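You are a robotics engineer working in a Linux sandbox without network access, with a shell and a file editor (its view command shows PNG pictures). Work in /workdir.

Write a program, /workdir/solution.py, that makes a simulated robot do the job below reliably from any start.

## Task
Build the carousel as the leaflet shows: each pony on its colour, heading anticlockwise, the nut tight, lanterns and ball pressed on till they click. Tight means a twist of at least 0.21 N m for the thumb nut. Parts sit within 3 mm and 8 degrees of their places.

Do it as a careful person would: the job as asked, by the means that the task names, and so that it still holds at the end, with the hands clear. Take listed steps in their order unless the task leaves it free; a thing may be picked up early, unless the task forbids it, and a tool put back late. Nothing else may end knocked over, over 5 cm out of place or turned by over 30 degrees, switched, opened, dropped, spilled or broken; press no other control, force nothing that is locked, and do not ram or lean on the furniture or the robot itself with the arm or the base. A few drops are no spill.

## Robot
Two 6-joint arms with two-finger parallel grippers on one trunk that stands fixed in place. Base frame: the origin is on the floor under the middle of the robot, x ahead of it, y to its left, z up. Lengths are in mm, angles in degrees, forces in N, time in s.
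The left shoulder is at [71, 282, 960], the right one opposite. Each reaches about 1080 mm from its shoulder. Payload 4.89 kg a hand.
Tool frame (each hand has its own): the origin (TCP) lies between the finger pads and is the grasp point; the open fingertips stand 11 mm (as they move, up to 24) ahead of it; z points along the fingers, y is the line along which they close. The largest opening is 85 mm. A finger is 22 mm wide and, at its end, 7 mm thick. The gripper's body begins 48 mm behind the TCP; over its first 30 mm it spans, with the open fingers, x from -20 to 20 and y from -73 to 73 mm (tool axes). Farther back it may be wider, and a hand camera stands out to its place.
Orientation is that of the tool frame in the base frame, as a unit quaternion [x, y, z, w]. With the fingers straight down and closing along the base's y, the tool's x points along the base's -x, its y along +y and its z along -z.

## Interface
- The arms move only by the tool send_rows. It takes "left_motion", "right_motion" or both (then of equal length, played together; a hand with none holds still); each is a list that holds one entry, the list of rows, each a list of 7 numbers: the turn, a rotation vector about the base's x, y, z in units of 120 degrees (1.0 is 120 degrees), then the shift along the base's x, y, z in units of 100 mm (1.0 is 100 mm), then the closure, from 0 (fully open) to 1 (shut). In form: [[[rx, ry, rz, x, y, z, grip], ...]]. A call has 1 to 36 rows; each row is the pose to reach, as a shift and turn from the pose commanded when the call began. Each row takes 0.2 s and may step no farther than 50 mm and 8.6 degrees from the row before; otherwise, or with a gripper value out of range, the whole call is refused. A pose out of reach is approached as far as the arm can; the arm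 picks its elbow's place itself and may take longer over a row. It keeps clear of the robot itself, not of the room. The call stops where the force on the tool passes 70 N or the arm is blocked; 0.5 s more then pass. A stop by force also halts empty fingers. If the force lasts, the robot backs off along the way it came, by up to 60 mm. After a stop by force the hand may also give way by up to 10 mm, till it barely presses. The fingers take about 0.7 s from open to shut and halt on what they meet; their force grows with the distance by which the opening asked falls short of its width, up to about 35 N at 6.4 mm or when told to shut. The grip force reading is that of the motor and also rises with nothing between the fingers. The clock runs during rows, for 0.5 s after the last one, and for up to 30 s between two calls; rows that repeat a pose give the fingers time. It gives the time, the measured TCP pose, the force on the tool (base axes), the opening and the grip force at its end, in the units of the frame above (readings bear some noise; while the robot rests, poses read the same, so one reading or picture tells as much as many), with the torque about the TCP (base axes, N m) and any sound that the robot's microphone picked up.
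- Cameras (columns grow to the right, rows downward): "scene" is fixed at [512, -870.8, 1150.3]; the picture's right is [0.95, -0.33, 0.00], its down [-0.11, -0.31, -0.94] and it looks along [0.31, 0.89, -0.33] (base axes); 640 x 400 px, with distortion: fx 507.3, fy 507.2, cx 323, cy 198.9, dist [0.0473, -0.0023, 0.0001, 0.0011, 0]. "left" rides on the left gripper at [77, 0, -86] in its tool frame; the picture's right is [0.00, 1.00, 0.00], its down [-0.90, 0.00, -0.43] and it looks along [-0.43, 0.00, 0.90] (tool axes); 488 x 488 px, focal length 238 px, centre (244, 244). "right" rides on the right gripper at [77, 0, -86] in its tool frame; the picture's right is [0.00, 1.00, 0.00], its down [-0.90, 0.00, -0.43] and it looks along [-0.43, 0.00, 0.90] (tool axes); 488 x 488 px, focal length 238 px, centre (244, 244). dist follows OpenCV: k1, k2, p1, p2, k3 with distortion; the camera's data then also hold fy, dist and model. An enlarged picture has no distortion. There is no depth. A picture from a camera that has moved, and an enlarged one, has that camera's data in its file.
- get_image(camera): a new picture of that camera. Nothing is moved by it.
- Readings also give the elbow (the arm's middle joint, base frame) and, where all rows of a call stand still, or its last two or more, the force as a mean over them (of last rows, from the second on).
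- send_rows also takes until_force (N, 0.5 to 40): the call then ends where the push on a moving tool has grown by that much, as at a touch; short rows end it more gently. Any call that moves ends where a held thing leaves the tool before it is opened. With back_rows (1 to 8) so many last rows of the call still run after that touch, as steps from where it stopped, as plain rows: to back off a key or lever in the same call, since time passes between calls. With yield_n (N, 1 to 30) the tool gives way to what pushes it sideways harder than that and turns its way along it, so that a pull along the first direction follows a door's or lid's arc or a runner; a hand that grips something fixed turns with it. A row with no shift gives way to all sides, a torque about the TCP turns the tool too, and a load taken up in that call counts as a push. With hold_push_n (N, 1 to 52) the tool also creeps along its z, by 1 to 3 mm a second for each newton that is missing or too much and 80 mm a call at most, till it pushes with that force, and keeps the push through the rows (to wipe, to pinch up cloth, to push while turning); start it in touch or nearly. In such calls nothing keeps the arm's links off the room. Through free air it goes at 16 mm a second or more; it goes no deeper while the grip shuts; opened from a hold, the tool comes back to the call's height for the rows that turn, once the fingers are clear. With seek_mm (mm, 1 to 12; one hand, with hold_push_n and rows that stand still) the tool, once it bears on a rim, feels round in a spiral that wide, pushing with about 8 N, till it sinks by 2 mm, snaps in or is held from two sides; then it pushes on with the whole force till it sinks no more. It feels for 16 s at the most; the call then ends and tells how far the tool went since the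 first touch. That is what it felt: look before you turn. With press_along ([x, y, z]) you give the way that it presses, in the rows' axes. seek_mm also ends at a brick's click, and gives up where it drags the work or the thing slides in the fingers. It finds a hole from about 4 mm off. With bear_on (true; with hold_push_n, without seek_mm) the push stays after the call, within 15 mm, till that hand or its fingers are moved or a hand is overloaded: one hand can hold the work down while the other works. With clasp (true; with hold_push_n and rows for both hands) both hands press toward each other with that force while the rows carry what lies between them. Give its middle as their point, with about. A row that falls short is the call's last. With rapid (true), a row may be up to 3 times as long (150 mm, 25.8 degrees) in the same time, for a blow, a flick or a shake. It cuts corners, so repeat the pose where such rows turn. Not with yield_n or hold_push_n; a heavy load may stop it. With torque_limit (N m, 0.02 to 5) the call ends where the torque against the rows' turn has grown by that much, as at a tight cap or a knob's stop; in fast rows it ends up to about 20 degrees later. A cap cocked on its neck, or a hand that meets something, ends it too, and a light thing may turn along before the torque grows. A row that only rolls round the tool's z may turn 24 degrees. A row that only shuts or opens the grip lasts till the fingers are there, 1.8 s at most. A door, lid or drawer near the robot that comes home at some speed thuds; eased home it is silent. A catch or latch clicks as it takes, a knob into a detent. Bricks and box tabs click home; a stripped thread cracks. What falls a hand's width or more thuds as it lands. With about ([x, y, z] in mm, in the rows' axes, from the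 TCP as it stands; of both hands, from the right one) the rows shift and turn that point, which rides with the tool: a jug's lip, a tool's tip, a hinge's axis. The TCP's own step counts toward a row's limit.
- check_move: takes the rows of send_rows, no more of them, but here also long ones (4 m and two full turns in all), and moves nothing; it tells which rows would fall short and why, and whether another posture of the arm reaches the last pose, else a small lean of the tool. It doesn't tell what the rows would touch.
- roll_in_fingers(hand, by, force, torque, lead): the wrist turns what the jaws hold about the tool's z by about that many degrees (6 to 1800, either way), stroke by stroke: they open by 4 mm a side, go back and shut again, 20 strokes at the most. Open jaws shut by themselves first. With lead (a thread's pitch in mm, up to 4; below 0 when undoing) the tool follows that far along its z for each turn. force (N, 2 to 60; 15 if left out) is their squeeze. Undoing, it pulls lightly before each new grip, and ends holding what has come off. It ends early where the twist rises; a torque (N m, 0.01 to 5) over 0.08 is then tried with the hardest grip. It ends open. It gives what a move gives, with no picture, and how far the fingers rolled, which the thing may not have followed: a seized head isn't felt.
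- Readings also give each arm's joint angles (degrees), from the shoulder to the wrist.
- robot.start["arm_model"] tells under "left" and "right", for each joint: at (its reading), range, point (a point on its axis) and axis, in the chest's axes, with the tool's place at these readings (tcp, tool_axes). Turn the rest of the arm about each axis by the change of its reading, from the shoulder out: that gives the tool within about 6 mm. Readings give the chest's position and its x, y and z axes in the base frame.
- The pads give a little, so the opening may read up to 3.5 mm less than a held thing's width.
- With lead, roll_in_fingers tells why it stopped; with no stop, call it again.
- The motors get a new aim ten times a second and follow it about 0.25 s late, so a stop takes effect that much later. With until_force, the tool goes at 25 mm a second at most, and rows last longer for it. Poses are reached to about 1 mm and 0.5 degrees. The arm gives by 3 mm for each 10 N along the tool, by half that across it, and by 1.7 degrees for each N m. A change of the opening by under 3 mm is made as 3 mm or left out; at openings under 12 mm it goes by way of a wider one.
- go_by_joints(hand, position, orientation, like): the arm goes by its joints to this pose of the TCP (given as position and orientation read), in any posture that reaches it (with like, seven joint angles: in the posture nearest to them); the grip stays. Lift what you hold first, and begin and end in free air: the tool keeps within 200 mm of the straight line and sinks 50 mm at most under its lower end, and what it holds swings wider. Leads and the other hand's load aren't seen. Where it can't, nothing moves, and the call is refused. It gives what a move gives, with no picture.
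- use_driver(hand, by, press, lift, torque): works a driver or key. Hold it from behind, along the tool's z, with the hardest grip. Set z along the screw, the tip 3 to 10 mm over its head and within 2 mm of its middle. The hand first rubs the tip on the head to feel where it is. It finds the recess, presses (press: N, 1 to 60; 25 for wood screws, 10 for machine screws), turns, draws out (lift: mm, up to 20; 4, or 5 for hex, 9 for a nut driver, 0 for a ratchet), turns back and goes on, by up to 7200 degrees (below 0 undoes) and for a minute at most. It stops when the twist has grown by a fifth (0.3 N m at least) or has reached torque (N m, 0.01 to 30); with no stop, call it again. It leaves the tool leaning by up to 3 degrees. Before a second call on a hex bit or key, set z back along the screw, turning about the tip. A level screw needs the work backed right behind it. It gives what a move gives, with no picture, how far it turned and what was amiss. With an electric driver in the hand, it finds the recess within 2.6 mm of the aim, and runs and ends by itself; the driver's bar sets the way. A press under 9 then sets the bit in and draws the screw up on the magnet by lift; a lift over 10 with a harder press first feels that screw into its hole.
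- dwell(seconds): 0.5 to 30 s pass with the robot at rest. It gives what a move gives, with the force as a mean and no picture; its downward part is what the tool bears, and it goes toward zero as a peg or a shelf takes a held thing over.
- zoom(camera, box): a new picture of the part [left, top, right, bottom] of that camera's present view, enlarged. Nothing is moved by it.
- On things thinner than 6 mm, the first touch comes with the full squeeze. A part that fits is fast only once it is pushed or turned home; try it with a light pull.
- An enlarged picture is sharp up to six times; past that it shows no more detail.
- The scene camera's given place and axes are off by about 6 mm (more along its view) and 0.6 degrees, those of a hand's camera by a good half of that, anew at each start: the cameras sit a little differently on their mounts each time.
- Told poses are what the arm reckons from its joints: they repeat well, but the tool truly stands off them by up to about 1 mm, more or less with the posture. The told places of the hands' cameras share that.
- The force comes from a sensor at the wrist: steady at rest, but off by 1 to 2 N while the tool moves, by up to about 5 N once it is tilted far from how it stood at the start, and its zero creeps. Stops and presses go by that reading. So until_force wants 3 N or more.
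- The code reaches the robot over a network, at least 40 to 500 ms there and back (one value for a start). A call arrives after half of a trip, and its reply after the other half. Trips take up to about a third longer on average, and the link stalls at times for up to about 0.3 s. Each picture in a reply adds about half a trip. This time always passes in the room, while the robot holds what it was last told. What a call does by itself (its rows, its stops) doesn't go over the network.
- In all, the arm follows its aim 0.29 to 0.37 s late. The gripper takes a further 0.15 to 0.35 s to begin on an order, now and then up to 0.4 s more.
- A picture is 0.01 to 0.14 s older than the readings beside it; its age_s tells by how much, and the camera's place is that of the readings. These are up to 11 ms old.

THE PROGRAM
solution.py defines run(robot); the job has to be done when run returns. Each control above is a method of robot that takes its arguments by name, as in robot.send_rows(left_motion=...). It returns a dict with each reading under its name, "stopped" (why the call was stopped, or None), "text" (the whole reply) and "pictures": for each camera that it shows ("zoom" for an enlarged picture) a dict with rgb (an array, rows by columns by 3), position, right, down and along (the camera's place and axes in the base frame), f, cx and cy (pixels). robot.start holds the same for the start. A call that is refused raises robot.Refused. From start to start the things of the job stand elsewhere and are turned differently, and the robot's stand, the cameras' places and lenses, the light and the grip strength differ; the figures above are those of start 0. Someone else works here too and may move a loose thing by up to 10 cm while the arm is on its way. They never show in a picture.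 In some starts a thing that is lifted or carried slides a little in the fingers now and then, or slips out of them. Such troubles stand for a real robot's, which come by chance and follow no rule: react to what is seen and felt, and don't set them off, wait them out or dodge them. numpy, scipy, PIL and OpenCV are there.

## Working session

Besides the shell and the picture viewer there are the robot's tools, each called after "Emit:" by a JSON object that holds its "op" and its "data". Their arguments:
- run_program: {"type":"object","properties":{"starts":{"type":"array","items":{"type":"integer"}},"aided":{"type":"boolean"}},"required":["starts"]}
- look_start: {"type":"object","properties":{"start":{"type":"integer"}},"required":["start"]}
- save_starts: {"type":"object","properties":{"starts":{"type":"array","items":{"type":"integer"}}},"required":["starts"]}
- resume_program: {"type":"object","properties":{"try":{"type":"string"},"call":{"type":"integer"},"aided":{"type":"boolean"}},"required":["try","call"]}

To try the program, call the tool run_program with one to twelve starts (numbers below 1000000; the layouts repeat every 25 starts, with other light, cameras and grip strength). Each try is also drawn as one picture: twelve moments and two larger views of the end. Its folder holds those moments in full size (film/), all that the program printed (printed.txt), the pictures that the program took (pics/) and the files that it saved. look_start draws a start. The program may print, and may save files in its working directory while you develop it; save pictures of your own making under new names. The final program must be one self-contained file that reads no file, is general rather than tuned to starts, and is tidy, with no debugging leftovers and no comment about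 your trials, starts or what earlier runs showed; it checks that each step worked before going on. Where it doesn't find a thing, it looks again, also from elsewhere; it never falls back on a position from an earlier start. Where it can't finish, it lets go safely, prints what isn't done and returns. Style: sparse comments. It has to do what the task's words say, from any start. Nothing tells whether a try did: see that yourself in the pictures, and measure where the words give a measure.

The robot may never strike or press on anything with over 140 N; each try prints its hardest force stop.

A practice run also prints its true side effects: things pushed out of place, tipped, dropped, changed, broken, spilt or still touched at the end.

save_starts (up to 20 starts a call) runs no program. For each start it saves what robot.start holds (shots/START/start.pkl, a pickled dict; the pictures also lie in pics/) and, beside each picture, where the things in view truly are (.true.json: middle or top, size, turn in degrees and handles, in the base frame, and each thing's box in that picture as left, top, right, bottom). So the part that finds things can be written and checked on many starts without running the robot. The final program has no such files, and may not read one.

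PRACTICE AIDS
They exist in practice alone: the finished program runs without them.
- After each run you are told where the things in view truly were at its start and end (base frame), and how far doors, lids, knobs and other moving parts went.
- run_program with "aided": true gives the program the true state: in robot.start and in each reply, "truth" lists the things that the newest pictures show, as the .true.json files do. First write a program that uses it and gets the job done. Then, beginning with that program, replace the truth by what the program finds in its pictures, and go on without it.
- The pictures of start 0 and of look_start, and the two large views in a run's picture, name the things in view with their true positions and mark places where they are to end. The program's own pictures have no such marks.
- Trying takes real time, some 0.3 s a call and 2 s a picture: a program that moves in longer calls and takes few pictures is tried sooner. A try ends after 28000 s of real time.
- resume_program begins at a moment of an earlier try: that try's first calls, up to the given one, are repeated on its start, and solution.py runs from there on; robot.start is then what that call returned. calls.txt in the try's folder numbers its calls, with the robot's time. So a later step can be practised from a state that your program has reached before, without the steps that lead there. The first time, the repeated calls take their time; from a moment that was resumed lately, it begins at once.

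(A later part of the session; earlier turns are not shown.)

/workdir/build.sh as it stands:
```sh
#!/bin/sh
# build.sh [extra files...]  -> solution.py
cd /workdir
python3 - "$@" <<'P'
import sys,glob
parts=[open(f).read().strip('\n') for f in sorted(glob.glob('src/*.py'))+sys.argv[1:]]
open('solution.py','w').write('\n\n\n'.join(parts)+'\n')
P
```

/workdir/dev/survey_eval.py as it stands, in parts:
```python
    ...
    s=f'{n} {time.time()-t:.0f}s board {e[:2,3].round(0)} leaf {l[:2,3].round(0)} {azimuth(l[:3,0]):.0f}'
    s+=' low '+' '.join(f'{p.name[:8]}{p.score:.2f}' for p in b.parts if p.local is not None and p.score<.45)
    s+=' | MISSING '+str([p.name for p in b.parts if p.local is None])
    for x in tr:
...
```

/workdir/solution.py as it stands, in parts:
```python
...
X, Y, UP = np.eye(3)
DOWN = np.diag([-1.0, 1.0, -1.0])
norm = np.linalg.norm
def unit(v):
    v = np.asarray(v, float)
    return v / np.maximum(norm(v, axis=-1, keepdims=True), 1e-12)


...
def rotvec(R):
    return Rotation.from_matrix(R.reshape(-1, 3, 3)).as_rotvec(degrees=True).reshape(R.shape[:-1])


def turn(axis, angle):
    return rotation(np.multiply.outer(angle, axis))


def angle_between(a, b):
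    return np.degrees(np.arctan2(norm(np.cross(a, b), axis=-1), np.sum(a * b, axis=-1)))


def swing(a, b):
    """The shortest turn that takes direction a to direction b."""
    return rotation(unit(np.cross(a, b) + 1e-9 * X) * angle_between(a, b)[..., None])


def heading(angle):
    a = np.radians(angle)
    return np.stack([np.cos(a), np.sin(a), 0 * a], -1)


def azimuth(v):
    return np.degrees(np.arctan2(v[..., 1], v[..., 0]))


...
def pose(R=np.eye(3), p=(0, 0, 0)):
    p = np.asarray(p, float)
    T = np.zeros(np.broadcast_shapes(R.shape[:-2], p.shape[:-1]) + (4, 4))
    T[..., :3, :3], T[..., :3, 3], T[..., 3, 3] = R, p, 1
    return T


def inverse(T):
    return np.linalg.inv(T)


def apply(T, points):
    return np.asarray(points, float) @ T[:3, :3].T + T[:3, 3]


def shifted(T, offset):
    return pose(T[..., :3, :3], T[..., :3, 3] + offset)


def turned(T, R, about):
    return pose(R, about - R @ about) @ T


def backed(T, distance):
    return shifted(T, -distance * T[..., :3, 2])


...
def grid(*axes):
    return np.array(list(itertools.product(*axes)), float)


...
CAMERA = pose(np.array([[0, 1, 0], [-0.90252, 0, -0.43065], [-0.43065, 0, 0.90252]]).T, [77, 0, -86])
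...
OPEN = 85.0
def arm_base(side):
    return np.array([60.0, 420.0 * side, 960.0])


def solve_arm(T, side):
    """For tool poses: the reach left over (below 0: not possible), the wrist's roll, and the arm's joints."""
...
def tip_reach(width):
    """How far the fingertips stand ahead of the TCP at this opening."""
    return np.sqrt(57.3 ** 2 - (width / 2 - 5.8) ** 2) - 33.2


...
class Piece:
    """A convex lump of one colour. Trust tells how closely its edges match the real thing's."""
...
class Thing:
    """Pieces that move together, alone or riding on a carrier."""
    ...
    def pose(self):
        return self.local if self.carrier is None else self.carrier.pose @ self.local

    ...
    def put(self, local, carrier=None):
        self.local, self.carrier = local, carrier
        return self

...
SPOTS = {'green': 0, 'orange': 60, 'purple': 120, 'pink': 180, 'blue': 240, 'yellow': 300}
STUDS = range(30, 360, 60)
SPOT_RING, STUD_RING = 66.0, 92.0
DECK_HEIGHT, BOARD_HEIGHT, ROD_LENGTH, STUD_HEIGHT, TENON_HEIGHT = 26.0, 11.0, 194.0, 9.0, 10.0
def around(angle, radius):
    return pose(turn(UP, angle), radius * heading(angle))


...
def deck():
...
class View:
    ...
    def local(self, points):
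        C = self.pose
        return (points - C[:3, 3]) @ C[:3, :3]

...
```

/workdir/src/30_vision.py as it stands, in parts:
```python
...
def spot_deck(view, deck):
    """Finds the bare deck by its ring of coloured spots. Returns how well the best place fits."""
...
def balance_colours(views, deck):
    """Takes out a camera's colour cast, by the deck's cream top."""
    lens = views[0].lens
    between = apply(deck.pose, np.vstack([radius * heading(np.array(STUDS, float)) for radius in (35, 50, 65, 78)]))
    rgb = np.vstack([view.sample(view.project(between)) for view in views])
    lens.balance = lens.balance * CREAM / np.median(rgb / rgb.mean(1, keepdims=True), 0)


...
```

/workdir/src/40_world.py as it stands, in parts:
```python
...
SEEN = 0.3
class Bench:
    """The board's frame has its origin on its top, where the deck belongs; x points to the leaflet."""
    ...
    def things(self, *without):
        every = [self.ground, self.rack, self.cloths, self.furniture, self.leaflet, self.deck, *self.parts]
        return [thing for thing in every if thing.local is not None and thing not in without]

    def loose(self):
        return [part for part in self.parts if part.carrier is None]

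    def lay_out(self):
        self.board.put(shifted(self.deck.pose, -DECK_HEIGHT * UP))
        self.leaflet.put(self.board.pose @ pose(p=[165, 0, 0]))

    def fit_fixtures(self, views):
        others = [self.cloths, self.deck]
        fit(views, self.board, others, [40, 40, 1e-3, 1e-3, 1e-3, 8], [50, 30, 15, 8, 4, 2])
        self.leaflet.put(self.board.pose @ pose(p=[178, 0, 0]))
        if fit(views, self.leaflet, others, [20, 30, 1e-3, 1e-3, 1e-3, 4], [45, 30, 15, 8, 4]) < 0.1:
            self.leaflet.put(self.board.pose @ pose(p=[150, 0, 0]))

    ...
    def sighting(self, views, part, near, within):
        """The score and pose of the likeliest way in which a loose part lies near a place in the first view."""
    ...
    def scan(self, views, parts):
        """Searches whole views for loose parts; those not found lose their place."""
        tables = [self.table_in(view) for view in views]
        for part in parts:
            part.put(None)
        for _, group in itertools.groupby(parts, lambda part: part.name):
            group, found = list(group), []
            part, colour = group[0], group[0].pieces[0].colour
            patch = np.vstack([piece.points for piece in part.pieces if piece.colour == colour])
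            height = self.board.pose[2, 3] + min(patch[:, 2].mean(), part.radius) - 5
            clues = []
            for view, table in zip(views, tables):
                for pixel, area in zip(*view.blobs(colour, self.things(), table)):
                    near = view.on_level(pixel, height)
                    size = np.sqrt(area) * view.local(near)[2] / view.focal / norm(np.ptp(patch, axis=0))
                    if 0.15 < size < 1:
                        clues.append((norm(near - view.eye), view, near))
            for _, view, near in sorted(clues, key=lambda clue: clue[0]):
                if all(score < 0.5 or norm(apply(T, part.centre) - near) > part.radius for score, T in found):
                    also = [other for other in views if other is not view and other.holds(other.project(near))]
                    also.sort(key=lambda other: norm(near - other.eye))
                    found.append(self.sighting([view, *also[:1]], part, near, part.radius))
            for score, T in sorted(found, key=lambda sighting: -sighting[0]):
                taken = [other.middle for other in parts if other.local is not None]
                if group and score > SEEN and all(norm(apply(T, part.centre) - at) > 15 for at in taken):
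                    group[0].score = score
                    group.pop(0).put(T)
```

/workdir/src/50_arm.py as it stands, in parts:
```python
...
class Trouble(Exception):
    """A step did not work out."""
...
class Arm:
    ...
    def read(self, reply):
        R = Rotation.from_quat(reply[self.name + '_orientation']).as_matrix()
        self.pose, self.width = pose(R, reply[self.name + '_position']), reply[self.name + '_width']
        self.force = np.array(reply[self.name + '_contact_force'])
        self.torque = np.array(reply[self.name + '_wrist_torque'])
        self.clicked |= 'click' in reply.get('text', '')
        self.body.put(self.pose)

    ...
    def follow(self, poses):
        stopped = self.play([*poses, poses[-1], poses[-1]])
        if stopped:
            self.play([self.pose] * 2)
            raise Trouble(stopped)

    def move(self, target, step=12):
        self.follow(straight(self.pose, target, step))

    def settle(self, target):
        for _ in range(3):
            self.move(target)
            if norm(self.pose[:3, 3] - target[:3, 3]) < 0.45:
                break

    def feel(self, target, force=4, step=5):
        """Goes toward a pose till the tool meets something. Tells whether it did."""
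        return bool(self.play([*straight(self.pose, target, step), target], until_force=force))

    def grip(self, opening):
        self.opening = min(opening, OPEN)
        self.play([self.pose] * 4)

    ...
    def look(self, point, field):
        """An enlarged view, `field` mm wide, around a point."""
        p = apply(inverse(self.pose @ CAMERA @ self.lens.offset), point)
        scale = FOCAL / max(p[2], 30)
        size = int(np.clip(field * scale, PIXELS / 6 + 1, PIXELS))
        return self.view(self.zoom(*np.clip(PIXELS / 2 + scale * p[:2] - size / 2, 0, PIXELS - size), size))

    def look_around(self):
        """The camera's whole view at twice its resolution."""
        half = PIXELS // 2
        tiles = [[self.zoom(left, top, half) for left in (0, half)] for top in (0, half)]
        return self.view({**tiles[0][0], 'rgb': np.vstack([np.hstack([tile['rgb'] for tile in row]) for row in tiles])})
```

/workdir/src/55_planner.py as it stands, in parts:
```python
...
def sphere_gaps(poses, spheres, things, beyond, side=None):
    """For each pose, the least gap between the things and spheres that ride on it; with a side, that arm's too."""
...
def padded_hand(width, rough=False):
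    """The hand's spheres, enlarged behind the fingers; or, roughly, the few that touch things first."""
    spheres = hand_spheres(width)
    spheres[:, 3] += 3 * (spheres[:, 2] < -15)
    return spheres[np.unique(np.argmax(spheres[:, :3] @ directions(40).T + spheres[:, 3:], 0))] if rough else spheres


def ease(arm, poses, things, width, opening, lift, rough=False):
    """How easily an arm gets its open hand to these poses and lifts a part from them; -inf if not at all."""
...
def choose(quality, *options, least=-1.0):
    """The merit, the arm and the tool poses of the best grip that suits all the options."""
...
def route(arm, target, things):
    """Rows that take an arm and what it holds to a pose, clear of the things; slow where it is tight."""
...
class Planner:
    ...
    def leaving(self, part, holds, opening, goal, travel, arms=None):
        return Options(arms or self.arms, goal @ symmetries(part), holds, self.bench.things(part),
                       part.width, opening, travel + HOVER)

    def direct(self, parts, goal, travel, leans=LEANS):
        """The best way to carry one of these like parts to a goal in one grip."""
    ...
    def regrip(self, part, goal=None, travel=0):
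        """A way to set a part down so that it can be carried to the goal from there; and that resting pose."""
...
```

```bash
cd /workdir; export OMP_NUM_THREADS=1; (timeout 570 python dev/plan_eval.py 100 104 109 105 107 > /tmp/s1.txt 2>&1 & timeout 570 python dev/plan_eval.py 119 122 110 113 116 124 > /tmp/s2.txt 2>&1; wait); cat /tmp/s1.txt /tmp/s2.txt
```

```text
100 deck [859. -11.]:  te:R3.3b-42 wh:L3.3b-42 pu:L3.3b-42 or:R3.3b-42 la:L2.3b42 la[direct 1.9 STAGE 2.4]:R2.4b21(32s) la:L2.2b63 la:L2.1b-63 la[direct -1.0 STAGE 2.5]:L2.5b14(22s) la[direct -1.0 STAGE -1.0]:FAIL gr[direct -1.0 STAGE 3.0]:R3.0b-35 or:L3.3b-21 ye:L2.9b-35 pu:L3.4b-7 bl:L3.4b-14 pi:L3.4b0 ca:R3.3b-14 co:R2.4b-42(7s) nu:R2.7b-14 ba:R3.1b56 90s
104 deck [860. -10.]:  te:R3.1b63 wh:L3.3b-42 pu:R3.3b-42 or:R3.3b-42 la:L2.4b-56 la:R2.1b63 la:L2.3b-56 la:L2.3b-28 la:L2.1b-28 la[direct -1.0 STAGE 2.5]:R2.5b14(6s) gr[direct -1.0 STAGE 3.0]:R3.0b-35 or:L3.3b-21 ye:L2.9b-35 pu:L3.4b-7 bl:L3.4b-14 pi:L3.4b0 ca:R3.2b-14 co:R2.3b42 nu:R2.7b-21 ba[direct -1.0 STAGE 2.5]:L3.1b-63(9s) 45s
109 deck [766. -26.]:  te:R3.3b-42 wh:R3.3b-42(8s) pu:R3.3b-42 or:R3.3b-42 la:R3.1b0(10s) la:L2.4b-28 la:R2.4b-28 la:R2.3b-35 la:R2.3b-63 la[direct -1.0 STAGE 2.4]:R2.5b14(39s) gr:L3.4b0 or:R3.4b0 ye:R3.4b0 pu:L3.5b0 bl:R3.4b-7 pi:L3.5b0 ca:R3.2b-42 co:R2.4b0(8s) nu:R2.8b0 ba:R3.2b0 92s
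105 deck [810. -60.]:  te:R3.3b-42 wh:L3.3b-42 pu:R3.3b-42(6s) or:R3.3b-42(7s) la:L2.5b14 la:R2.3b56 la[direct -1.0 STAGE 2.1]:R2.3b-28(29s) la[direct -1.0 STAGE 2.5]:R2.5b14(7s) la:L2.4b-63 la[direct -1.0 STAGE -1.0]:FAIL gr[direct -1.0 STAGE 3.3]:R3.3b-7 or:L3.4b-14 ye:R3.3b-28 pu:L3.4b0 bl:L3.4b-14 pi:L3.4b0 ca:R3.3b-7 co:R2.5b0(7s) nu:R2.7b42 ba:R3.3b-70 81s
107 deck [818. 136.]:  te:R3.0b63 wh:R3.3b-42 pu:R3.3b-42 or:R3.3b-42(6s) la:L2.3b-56 la:L2.3b42 la:L2.3b-28 la:L2.3b-56 la[direct -1.0 STAGE -1.0]:FAIL la[direct -1.0 STAGE -1.0]:FAIL gr:L3.2b0 or:L3.4b0 ye:L3.4b-7 pu:L3.4b0 bl:L3.4b0 pi:L3.4b0 ca:R3.2b-42 co:L2.5b0(11s) nu:L2.9b0(6s) ba:L3.0b-63 54s
119 deck [873. -13.]:  te:R3.3b-42 wh:R3.3b-42 pu:R3.3b-42 or:R3.3b-42 la:L2.4b-35 la:R2.3b49 la:L2.3b-35 la:L2.2b-35 la[direct -1.0 STAGE 2.5]:L2.5b14(6s) la[direct -1.0 STAGE 2.5]:R2.5b14 gr[direct -1.0 STAGE 3.0]:R3.0b-42 or:L3.3b-21 ye:L2.8b-42 pu:L3.4b-7 bl:L3.3b-21 pi:L3.4b-7 ca:R3.2b-42 co:L2.4b-42 nu:R2.8b-42 ba:R3.2b-70 42s
122 deck [860. -10.]:  te:R3.3b-42 wh:R3.3b-42 pu:L3.3b-42 or:L3.3b-42 la:L2.3b-56 la:R2.3b-56 la:L2.3b-28 la:R2.2b42 la[direct -1.0 STAGE 2.4]:L2.5b14(27s) la[direct -1.0 STAGE -1.0]:FAIL gr[direct -1.0 STAGE 3.0]:R3.0b-35 or:L3.3b-21 ye:L2.9b-35 pu:L3.4b-7 bl:L3.4b-14 pi:L3.4b0 ca:R3.2b-14 co:R2.3b-42(7s) nu:R2.8b42 ba:R3.2b-70 62s
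110 deck [809.  39.]:  te:L3.3b-42 wh:L3.3b-42 pu:R3.3b-42 or:R3.3b-42 la:L2.3b-35 la:L2.3b49 la:L2.3b-56 la[direct -1.0 STAGE 2.1]:L2.2b-56(27s) la[direct -1.0 STAGE -1.0]:FAIL la[direct -1.0 STAGE -1.0]:FAIL gr:L3.0b23 or:L3.4b0 ye:L3.3b-7 pu:L3.4b0 bl:L3.4b0 pi:L3.4b0 ca:R3.2b-14 co:L2.4b-42(9s) nu:L2.8b-7(7s) ba:R3.3b-70 68s
113 deck [811. -61.]:  te:R3.3b-42 wh:R3.3b-42 pu:R3.3b-42 or:R3.3b-42 la:L2.3b-56 la:R2.3b56 la[direct -1.0 STAGE 2.5]:L3.1b0(16s) la:L2.3b-56 la[direct -1.0 STAGE -1.0]:FAIL la[direct -1.0 STAGE -1.0]:FAIL gr[direct -1.0 STAGE 3.3]:R3.3b-7 or:L3.4b-14 ye:R3.3b-28 pu:L3.4b0 bl:L3.4b-14 pi:L3.4b0 ca:R3.3b-7 co:R2.5b0(12s) nu:R2.8b7 ba:R3.3b-70 65s
116 deck [810. -60.]:  te:L3.3b-42 wh:R3.3b-42 pu:R3.3b-42 or:L3.3b-42 la:L2.3b-56 la[direct 1.8 STAGE 2.5]:R2.5b14(27s) la:L2.4b-28 la:L2.2b-56 la[direct -1.0 STAGE -1.0]:FAIL(7s) la[direct -1.0 STAGE -1.0]:FAIL gr[direct -1.0 STAGE 3.3]:R3.3b-7 or:L3.4b-14 ye:R3.3b-28 pu:L3.4b0 bl:L3.4b-14 pi:L3.4b0 ca:R3.3b-7 co:R2.5b0(10s) nu:R2.8b-7(10s) ba:R3.4b-70 83s
124 deck [743. -22.]:  te:R3.3b-42 wh:L3.3b-42(8s) pu:R3.3b-42(6s) or:R3.3b-42 la:L2.5b-28 la:L2.3b-42 la:L2.3b-63 la[direct -1.0 STAGE 2.5]:R2.5b14(9s) la:L2.4b-70 la[direct -1.0 STAGE 2.5]:L2.5b14(8s) gr:L3.2b0 or:L3.4b0 ye:L3.4b-7 pu:L3.4b0 bl:L3.4b0 pi:L3.4b0 ca:R3.3b-7 co:L2.4b0(7s) nu[direct -1.0 STAGE 2.6]:L2.9b-70(23s) ba:R3.2b-70 79s
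```

```bash
cd /workdir; python - <<'E'
p='/workdir/src/40_world.py'; s=open(p).read()
s=s.replace('''    def lay_out(self):''','''    def carousel(self):
        """The deck with all that is on it, as one thing."""
        pieces = [Piece(piece.colour, apply(part.local, piece.points), piece.trust, piece.face)
                  for part in self.parts if part.carrier is self.deck for piece in part.pieces]
        return Thing('carousel', self.deck.pieces + pieces).put(self.deck.pose)

    def scenery(self):
        return [thing for thing in self.things(self.deck) if thing.carrier is not self.deck]

    def lay_out(self):''')
s=s.replace("                    group[0].score = score\n","")
s=s.replace("return [part for part in self.parts if part.carrier is None]","return [part for part in self.parts if part.carrier is None]")
open(p,'w').write(s)
p='/workdir/dev/survey_eval.py'; s=open(p).read()
s=s.replace("""    s+=' low '+' '.join(f'{p.name[:8]}{p.score:.2f}' for p in b.parts if p.local is not None and p.score<.45)\n""","")
open(p,'w').write(s)
E
cat > src/60_survey.py <<'E'
# ---------------------------------------------------------------- looking about

class Lookout:
    """Moves the arms about, and keeps what is known of the bench up to date."""

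    # camera places over the board, for the left hand; the right one takes their mirror images
    EYES = [(-150, 130), (-170, 420), (-20, 330), (-20, 150), (-120, 520), (-260, 0)]

    def __init__(self, robot):
        self.bench, self.arms = Bench(), [Arm(robot, 'left', 1), Arm(robot, 'right', -1)]
        self.arms[1].partner, self.arms[0].partner = self.arms

    def obstacles(self, arm):
        return self.bench.things(arm.held) if self.bench.board.local is not None else []

    def go(self, arm, target):
        if norm(arm.pose - target) > 3:
            self.park(arm.partner)
            arm.follow(route(arm, target, self.obstacles(arm)))

    def park(self, arm):
        home = pose(DOWN, [450, 440 * arm.side, 1070])
        if norm(arm.pose - home) > 10:
            arm.follow(route(arm, home, self.obstacles(arm)))

    def aim(self, arm, point, distance, yaw, tilt=0, toward=None):
        """Takes a camera to `distance` from a point, with the hand leaning as reach demands. Tells whether it could."""
        toward = azimuth(point - arm_base(arm.side)) if toward is None else toward
        R = turn(heading(toward - 90), np.arange(tilt, 50, 4.0)) @ turn(UP, yaw) @ DOWN
        poses = pose(R, point - R @ (CAMERA[:3, 3] + distance * unit([-0.35, 0, 0.94])))
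        room = sphere_gaps(poses, padded_hand(OPEN), [*self.obstacles(arm), self.bench.deck], 30, arm.side)
        fine = poses[(solve_arm(poses, arm.side)[0] > 4) & (room > 25)]
        if len(fine):
            self.go(arm, fine[0])
            arm.grip(OPEN)
        return len(fine) > 0

    def fit_deck(self, views, spread, reaches, point=np.zeros(3)):
        """Fits the carousel to views; if it agrees, sets the deck upright so that this point of it keeps its place."""
        bench, carousel = self.bench, self.bench.carousel()
        score = fit(views, carousel, bench.scenery(), spread, reaches)
        if score > SEEN:
            R = turn(UP, azimuth(carousel.pose[:3, 0]))
            x, y, _ = apply(carousel.pose, point) - R @ point
            bench.deck.put(pose(R, [x, y, bench.deck.pose[2, 3]]))
        return score

    def find_deck(self):
        """Finds the deck wherever it stands."""
        bench, known = self.bench, self.bench.deck.local
        for x, y, tilt, side in grid([560, 480], [200, 330], [20], [1, -1]):
            arm = self.arms[int(side < 0)]
            self.go(arm, pose(turn(Y, -tilt) @ DOWN, [x, side * y, 1090]))
            view, spotted = arm.look_around(), deck()
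            if spot_deck(view, spotted) > 0.2 and known is None:
                return bench.deck.put(spotted.pose)
            for guess in [spotted.local, known] if known is not None else []:
                if guess is not None:
                    bench.deck.put(shifted(guess, (known - guess)[2, 3] * UP))
                    if self.fit_deck([view], [40, 40, 1, 0.3, 0.3, 10], [40, 25, 15, 8, 4, 2]) > SEEN:
                        return bench.deck
            bench.deck.put(known)
        raise Trouble('the deck was not found')

    def deck_views(self, arm):
        """Views of the bare deck from several sides, and where each has its spots."""
        bench, views, marks = self.bench, [], []
        toward = azimuth(bench.deck.pose[:3, 3] - arm_base(arm.side))
        for tilt, swerve, twist in (15, 0, 0), (22, 0, 75), (22, 0, -75), (35, -35 * arm.side, 0):
            if self.aim(arm, bench.deck.pose[:3, 3], 390, toward + swerve + twist, tilt, toward + swerve):
                view, seen = arm.look(bench.deck.pose[:3, 3], 240), deck()
                if spot_deck(view, seen) > 0.15:
                    balance_colours([view], seen) if not views else None
                    if fit([view], seen, [], [5, 5, 10, 0.5, 0.5, 3], [4, 2, 1]) > SEEN:
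                        views.append(view)
                        marks.append(view.local(apply(seen.pose, SPOT_RING * heading(np.array([*SPOTS.values()], float)))))
                        bench.deck.put(pose(turn(UP, azimuth(seen.pose[:3, 0])), seen.pose[:3, 3]))
        return views, marks

    def calibrate(self, arm):
        for _ in range(4):
            views, marks = self.deck_views(arm)
            if len(views) >= 3:
                balance_colours(views, self.bench.deck)
                T, miss = calibrate(views, self.bench.deck, marks)
                if miss < 1.5:
                    self.bench.deck.put(T)
                    return views, marks
            arm.lens.offset = np.eye(4)
            self.find_deck()
        raise Trouble('the deck could not be measured')

    def touch_deck(self, arm):
        """The height of the deck's top, as this arm's fingertips feel it."""
        bench = self.bench
        angle, lean, spin = grid(STUDS, [0, 12], [0, 180]).T
        R = turn(UP, angle + spin) @ turn(Y, lean) @ DOWN
        tips = grid([-11, 11], [0], [tip_reach(20)])
        poses = bench.deck.pose @ pose(R, 66 * heading(angle) + (2 - (R @ tips.T)[:, 2].min(1))[:, None] * UP)
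        merit = ease(arm, shifted(poses, 7 * UP), bench.things(), 3, 3, 30) - 0.01 * lean
        if np.isinf(merit.max()):
            return None
        arm.grip(0)
        self.go(arm, shifted(poses[merit.argmax()], 30 * UP))
        self.check_deck(arm)
        arm.move(shifted(poses[merit.argmax()], 5 * UP))
        touched = arm.feel(shifted(arm.pose, -13 * UP), step=1)
        level = apply(arm.pose, grid([-11, 11], [0], [tip_reach(0)]))[:, 2].min()
        arm.move(shifted(arm.pose, 30 * UP))
        return level if touched else None

    def check_deck(self, arm, point=np.zeros(3)):
        view = arm.look(apply(self.bench.deck.pose, point / 2), 280)
        if self.fit_deck([view], [3, 3, 1, 0.3, 0.3, 2], [5, 2.5, 1.2, 0.8], point) < SEEN:
            raise Trouble('the deck is not where it was')

    def look_over(self, arm, eye):
        board = self.bench.board.pose
        if self.aim(arm, apply(board, [eye[0], eye[1] * arm.side, 346]), 0, azimuth(board[:3, 0])):
            return [arm.look_around()]
        return []

    def survey(self):
        bench, sights, views = self.bench, [], []
        self.find_deck()
        bench.lay_out()
        for arm in self.arms:
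            sights.append(self.calibrate(arm))
            views += [view for eye in self.EYES[:3] for view in self.look_over(arm, eye)]
        self.set_level(bench.deck.pose[2, 3])
        bench.fit_fixtures(views)
        bench.scan(views, bench.parts)
        for arm, (views, marks) in zip(self.arms[::-1], sights[::-1]):
            level = self.touch_deck(arm)
            if level is not None:
                calibrate(views, deck().put(pose(bench.deck.pose[:3, :3], views[0].pose[:3, :3] @ marks[0].mean(0) + views[0].eye)), marks, level)
                self.set_level(level)

    def set_level(self, level):
        bench = self.bench
        rise = (level - DECK_HEIGHT - bench.board.pose[2, 3]) * UP
        for thing in bench.things(bench.deck) + [bench.board]:
            if thing.carrier is None:
                thing.put(shifted(thing.local, rise))
        bench.deck.put(shifted(bench.deck.pose, (level - bench.deck.pose[2, 3]) * UP))

    def search(self, parts):
        """Looks for parts from one place after another, beginning near where they were."""
        bench = self.bench
        last = apply(inverse(bench.board.pose), next((part.middle for part in parts if part.local is not None), bench.deck.middle))
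        places = sorted(itertools.product(self.arms, self.EYES), key=lambda place: norm(last[:2] - np.multiply(place[1], [1, place[0].side])))
        for arm, eye in places:
            bench.scan(self.look_over(arm, eye), parts)
            parts = [part for part in parts if part.local is None]
            if not parts:
                return
        raise Trouble('the ' + parts[0].name + ' was not found')
E
cat > src/70_job.py <<'E'
# ---------------------------------------------------------------- building

Seat = namedtuple('Seat', 'place travel finish')
PROBES = np.vstack([np.zeros(3), 1.8 * heading(np.arange(0, 360, 60.0)), 3.4 * heading(np.arange(30, 390, 30.0))])


def nearest_match(part, T, old):
    """Of the poses in which a part looks the same as at T, the one nearest to an old pose."""
    if part.keyed:
        return T
    if part.reversible and T[:3, 2] @ old[:3, 2] < 0:
        T = T @ pose(turn(X, 180), part.height * UP)
    return pose(swing(old[:3, 2], T[:3, 2]) @ old[:3, :3], T[:3, 3])


class Builder(Lookout):
    def __init__(self, robot):
        super().__init__(robot)
        self.planner = Planner(self.bench, self.arms)

    def look_again(self, arm, part):
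        """Measures a loose part anew from where the arm stands."""
        bench, before = self.bench, part.pose
        view = arm.look(part.middle, 2 * part.radius + 50)
        score, T = bench.sighting([view], part, part.middle, 18)
        floor = apply(before, part.points)[:, 2].min(), 1.0
        if fit([view], part, bench.things(part), [4, 4, 4, 4, 4, 8], [4, 2.5, 1.5, 1], floor=floor, least=0.5) > 0.9 * max(score, SEEN):
            T = part.pose
        elif score < SEEN:
            raise Lost(part.put(before))
        part.put(nearest_match(part, T, before) if part is not bench.canopy else T)

    def look_in_hand(self, arm):
        """Measures how the held part sits in the fingers."""
        part = arm.held
        if abs(arm.width - part.width) > 4:
            raise Trouble('the ' + part.name + ' is not in the fingers')
        view, held, others = arm.look(part.middle, 2 * part.radius + 25), part.pose, self.bench.things(part)
        pivot, results = apply(arm.pose, [0, 0, 15]), []
        for slide, twist in (0, 0), (7, 0), (0, 18), (0, -18), (0, 40), (0, -40):
            part.put(shifted(turned(held, turn(arm.pose[:3, 1], twist), pivot), slide * unit(arm.pose[:3, 2] - UP)))
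            score = fit([view], part, others, [4, 1.5, 4, 2, 8, 2], [4, 2.5, 1.5, 1, 0.7], arm.pose[:3, :3])
            results.append((score, part.pose))
            if score > 0.5:
                break
        score, T = max(results, key=lambda result: result[0])
        part.put(inverse(arm.pose) @ (T if score > SEEN else held), arm)
        return score

    def pick(self, plan):
        arm, part, target = plan.arm, plan.part, plan.pick
        hold = inverse(part.pose) @ target
        arm.grip(plan.opening)
        for _ in range(3):
            self.go(arm, backed(target, STAND_OFF))
            before = part.pose
            self.look_again(arm, part)
            target = (part.pose if part is not self.bench.canopy else nearest_match(part, part.pose, before)) @ hold
            if np.isinf(ease(arm, shifted(target, UP)[None], self.bench.things(part), part.width, plan.opening, part.rise)):
                return False
            if norm(backed(target, STAND_OFF)[:3, 3] - arm.pose[:3, 3]) < 15:
                break
        arm.move(backed(target, 50), 16)
        arm.settle(backed(target, 24))
        if arm.feel(target, 5):
            if norm(arm.pose[:3, 3] - target[:3, 3]) > 4:
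                arm.move(backed(arm.pose, STAND_OFF))
                raise Trouble('something is in the way of the ' + part.name)
            arm.move(shifted(arm.pose, 1.2 * UP))
        arm.grip(0)
        held = inverse(arm.pose) @ part.pose
        arm.held = part.put(shifted(held, -apply(held, np.mean(part.band) * UP)[1] * Y), arm)
        arm.move(shifted(arm.pose, part.rise * UP), 7)
        self.look_in_hand(arm)
        return True

    def release(self, arm, opening):
        part, arm.held = arm.held, None
        part.put(part.pose)
        arm.grip(opening)
        arm.move(backed(arm.pose, STAND_OFF), 14)

    def placing(self, arm, goal, travel):
        """The best turn about its axis with which the held part can be left at a goal, and the opening to use."""
        part = arm.held
        for slack in Planner.SLACKS:
            found = choose([0], self.planner.leaving(part, inverse(part.local)[None], part.width + slack, goal, travel, [arm]))
            if found:
                return found[2] @ part.local, part.width + slack
        raise Trouble('the ' + part.name + ' cannot be placed as it is held')

    def set_down(self, arm, rest):
        part = arm.held
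        rest, opening = self.placing(arm, rest, 0)
        self.go(arm, shifted(rest, HOVER * UP) @ inverse(part.local))
        self.look_in_hand(arm)
        arm.move(shifted(rest, 5 * UP) @ inverse(part.local))
        arm.feel(shifted(arm.pose, -12 * UP), 3, 1)
        self.release(arm, opening)

    def mount(self, arm, seat):
        """Puts the held part on its rod, stud or tenon."""
        bench, part = self.bench, arm.held
        goal, opening = self.placing(arm, bench.deck.pose @ seat.place, seat.travel)
        place = inverse(bench.deck.pose) @ goal

        def above(height, aside=np.zeros(3)):
            return shifted(bench.deck.pose @ place, height * UP + aside) @ inverse(part.local)

        self.go(arm, above(seat.travel + HOVER))
        for _ in range(3):
            self.look_in_hand(arm)
            if part is not bench.canopy:
                self.check_deck(arm, place[:3, 3] + seat.travel * UP)
            if norm(above(seat.travel + HOVER)[:3, 3] - arm.pose[:3, 3]) < 4:
                break
            self.go(arm, above(seat.travel + HOVER))
        for aside in PROBES:
            arm.settle(above(seat.travel + 4, aside))
            if not arm.feel(shifted(arm.pose, -9 * UP), 4, 1.5):
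                break
            arm.move(shifted(arm.pose, 4 * UP))
        else:
            raise Trouble('the ' + part.name + ' does not go on')
        seat.finish(arm, place, opening)
        part.put(place, bench.deck)

    def lower(self, arm, place, opening):
        part = arm.held
        drop = part.pose[2, 3] - (self.bench.deck.pose @ place)[2, 3]
        if drop > 8:
            arm.feel(shifted(arm.pose, (5 - drop) * UP), 10)
        drop = part.pose[2, 3] - (self.bench.deck.pose @ place)[2, 3]
        arm.feel(shifted(arm.pose, (-4 - drop) * UP), 4, 1)
        self.release(arm, opening)

    def fetch(self, parts, seat):
        """Picks up one of these like parts in a grip that suits the seat. Returns the arm."""
        bench, planner = self.bench, self.planner
        for _ in range(8):
            parts = [part for part in parts if part.carrier is None]
            if all(part.local is None for part in parts):
                self.search(parts[:1])
            known, goal = [part for part in parts if part.local is not None], bench.deck.pose @ seat.place
            plan, rest = planner.direct(known, goal, seat.travel), None
            if not plan or plan.merit < planner.GOOD:
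                detour = next(filter(None, (planner.regrip(part, goal, seat.travel) for part in known)), None)
                if detour and (not plan or detour[0].merit > plan.merit):
                    plan, rest = detour
            if not plan:
                raise Trouble('the ' + known[0].name + ' cannot be reached')
            if self.pick(plan):
                if rest is None:
                    return plan.arm
                self.set_down(plan.arm, rest)
        raise Trouble('no grip was found')


class Lost(Trouble):
    def __init__(self, part):
        super().__init__('the ' + part.name + ' is not where it was')
        self.part = part
E
cat > dev/log.py <<'E'
# dev only: logging, state saving
import pickle as _pk, time as _tm, base64 as _b64, sys as _sys
np.set_printoptions(precision=1,suppress=True,linewidth=200)
class Counter:
    def __init__(s,r,n0=0): s._r=r; s.n=n0; s.t=r.start['t']; s.start=r.start; s.Refused=r.Refused
    def __getattr__(s,k):
        f=getattr(s._r,k)
        def g(**kw):
            s.n+=1; r=f(**kw); s.t=r.get('t',s.t)
            ex=[l for l in r['text'].split('\n') if l.strip() and not l.startswith(('stopped','t:','left_','right_','chest','left joints','right joints','pictures'))]
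            if ex and k not in('zoom','get_image'): LOG('   !!',' / '.join(ex)[:300])
            return r
        return g
_C=[None]; _F=open('log.txt','w')
def LOG(*a,show=False):
    print(f'[{_C[0].n} {_C[0].t:.0f}]',*a,file=_F,flush=True)
    if show: print(f'[{_C[0].n} {_C[0].t:.0f}]',*a,flush=True)
def state(job):
    b=job.bench; f=lambda t:(t.local, None if t.carrier is None else 'deck' if t.carrier is b.deck else t.carrier.name)
    return {'board':b.board.local,'leaflet':b.leaflet.local,'deck':b.deck.local,'parts':[f(p) for p in b.parts],'lens':[(a.lens.offset,a.lens.balance,a.opening) for a in job.arms],'n':_C[0].n}
def save(job,tag=''):
    _pk.dump(state(job),open(f'state{_C[0].n}.pkl','wb')); LOG('STATE',tag)
def restore(job,S):
    b=job.bench; b.board.put(S['board']); b.leaflet.put(S['leaflet']); b.deck.put(S['deck'])
    C={None:None,'deck':b.deck,'left':job.arms[0],'right':job.arms[1]}
    for p,(T,c) in zip(b.parts,S['parts']):
        p.put(T,C[c])
        if c in('left','right'): C[c].held=p
    for a,(o,bal,op) in zip(job.arms,S['lens']): a.lens.offset,a.lens.balance,a.opening=o,bal,op
def _wrap(cls,name,after):
    f=getattr(cls,name)
    def g(s,*a,**k):
        pre=after(s,a,k,None,None) if after.__code__.co_argcount==5 else None
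        t=_tm.process_time()
        r=f(s,*a,**k)
        (after(s,a,k,r,pre if pre is not None else 0) if after.__code__.co_argcount==5 else after(s,a,k,r)); return r
    setattr(cls,name,g)
def _d(A,B): return f'{(A[:3,3]-B[:3,3])} {rotvec(A[:3,:3]@B[:3,:3].T)}'
def _play(s,a,k,r): LOG(f'  {s.name[0]} play {len(a[0])} {k or ""} at {s.pose[:3,3]} err {s.pose[:3,3]-a[0][-1][:3,3]} f {s.force} w {s.width}',(r or '')[:90])
_wrap(Arm,'play',_play)
_fit0=fit
def fit(views,thing,others,spread,reaches,*a,**k):
    T=thing.pose; r=_fit0(views,thing,others,spread,reaches,*a,**k)
    if _sys._getframe(1).f_code.co_name!='sighting':
        LOG(f' fit {_sys._getframe(1).f_code.co_name} {thing.name} {r:.2f} {_d(thing.pose,T)}')
        if KEEP: _pk.dump(([(v.told,(v.rgb*255).astype(np.uint8),v.focal,v.middle,v.lens.offset,v.lens.balance,[h.pose for h in v.hands],v.width) for v in views],thing.name,T,thing.pose,state(_J[0])),open(f'fit{_C[0].n}.pkl','wb')) if len(views)==1 else None
    return r
KEEP=True; _J=[None]
_v0=View.__init__
def _vi(s,picture,lens,width,*b): _v0(s,picture,lens,width,*b); s.width=width
View.__init__=_vi
def _sight(s,a,k,r):
    if _sys._getframe(2).f_code.co_name!='scan': LOG(f' sighting {a[1].name} {r[0]:.2f}', r[1] is not None and (apply(r[1],a[1].centre),r[1][:3,2]))
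_wrap(Bench,'sighting',_sight)
def _plan(s,a,k,r):
    p=a[0]; G=inverse(p.part.pose)@p.pick if not r else inverse(p.part.local)
    LOG(f'PICK {p.part.name} {p.arm.name} merit {p.merit:.2f} open {p.opening} ok {r} lean {angle_between(G[:3,2],-UP)*np.sign(G[2,0]+1e-9):.0f} tcp {G[:3,3]}')
_wrap(Builder,'pick',_plan)
def begin(robot,S=None):
    _C[0]=robot=Counter(robot,S['n'] if S else 0); job=_J[0]=Builder(robot)
    if S: restore(job,S)
    return robot,job
E
cat > dev/e1.py <<'E'
def run(robot):
    robot,job=begin(robot); b=job.bench
    job.survey(); save(job,'survey'); LOG([p.name for p in b.parts if p.local is None],b.deck.pose[:3,3],show=True)
    level=0
    for d in b.drums:
        seat=Seat(pose(p=level*UP),ROD_LENGTH-level,job.lower); level+=28
        arm=job.fetch([d],seat); job.mount(arm,seat); save(job,d.name)
    seat=Seat(around(150,STUD_RING),STUD_HEIGHT,job.lower)
    arm=job.fetch(b.lanterns,seat); save(job,'held')
E
./build.sh dev/log.py dev/e1.py; python -c "import ast;ast.parse(open('solution.py').read())"
```

```text
(no output)
```

Emit:
{"op": "run_program", "data": {"starts": [1]}}

```text
start 1: the program crashed; ended at 240 s after 163 calls; force stops 0; side effects: car drum teal is still touched; picture: runs/013_start1/film.png
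truly, at the start (base frame, mm): carousel deck middle [810.0, 40.0, 861.0], turned -90.0 degrees; pink pony middle [830.0, 330.0, 803.0], turned -90.0 degrees; blue pony middle [895.0, 425.0, 803.0], turned -90.0 degrees; yellow pony middle [830.0, 235.0, 803.0], turned -90.0 degrees; green pony middle [895.0, 235.0, 803.0], turned -90.0 degrees; orange pony middle [830.0, 425.0, 803.0], turned -90.0 degrees; purple pony middle [895.0, 330.0, 803.0], turned -90.0 degrees; teal column drum middle [954.0, -6.0, 760.0], turned -180.0 degrees; white column drum middle [601.0, -95.0, 754.0], turned 18.0 degrees; purple column drum middle [660.0, 25.0, 765.0], turned -73.0 degrees; orange column drum middle [660.0, -72.0, 765.0], turned 93.0 degrees; striped canopy middle [853.0, -261.0, 774.0], turned 88.0 degrees; canopy collar middle [666.0, -329.0, 756.0], turned -83.0 degrees; toy lantern middle [770.0, 394.0, 759.0], turned -59.0 degrees; toy lantern middle [750.0, 209.0, 759.0], turned -74.0 degrees; toy lantern middle [701.0, 368.0, 759.0], turned 41.0 degrees
truly, at the end (base frame, mm): carousel deck middle [810.0, 40.0, 861.0], turned -90.0 degrees; pink pony middle [830.0, 330.0, 803.0], turned -90.0 degrees; blue pony middle [895.0, 425.0, 803.0], turned -90.0 degrees; yellow pony middle [830.0, 235.0, 803.0], turned -90.0 degrees; green pony middle [895.0, 235.0, 803.0], turned -90.0 degrees; orange pony middle [830.0, 425.0, 803.0], turned -90.0 degrees; purple pony middle [895.0, 330.0, 803.0], turned -90.0 degrees; teal column drum middle [815.0, 40.0, 989.0], turned 178.0 degrees; white column drum middle [601.0, -95.0, 754.0], turned 18.0 degrees; purple column drum middle [660.0, 25.0, 765.0], turned -73.0 degrees; orange column drum middle [660.0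, -72.0, 765.0], turned 93.0 degrees; striped canopy middle [853.0, -261.0, 774.0], turned 88.0 degrees; canopy collar middle [666.0, -329.0, 756.0], turned -83.0 degrees; toy lantern middle [927.0, 359.0, 759.0], turned 43.0 degrees; toy lantern middle [770.0, 394.0, 759.0], turned -59.0 degrees; toy lantern middle [750.0, 209.0, 759.0], turned -74.0 degrees
[70 88] [] [809.8  40.3 776.7]
Traceback (most recent call last):
  File "solution.py", line 1531, in run
    arm=job.fetch([d],seat); job.mount(arm,seat); save(job,d.name)
                             ~~~~~~~~~^^^^^^^^^^
  File "solution.py", line 1420, in mount
    raise Trouble('the ' + part.name + ' does not go on')
<run_path>.Trouble: the teal drum does not go on
```

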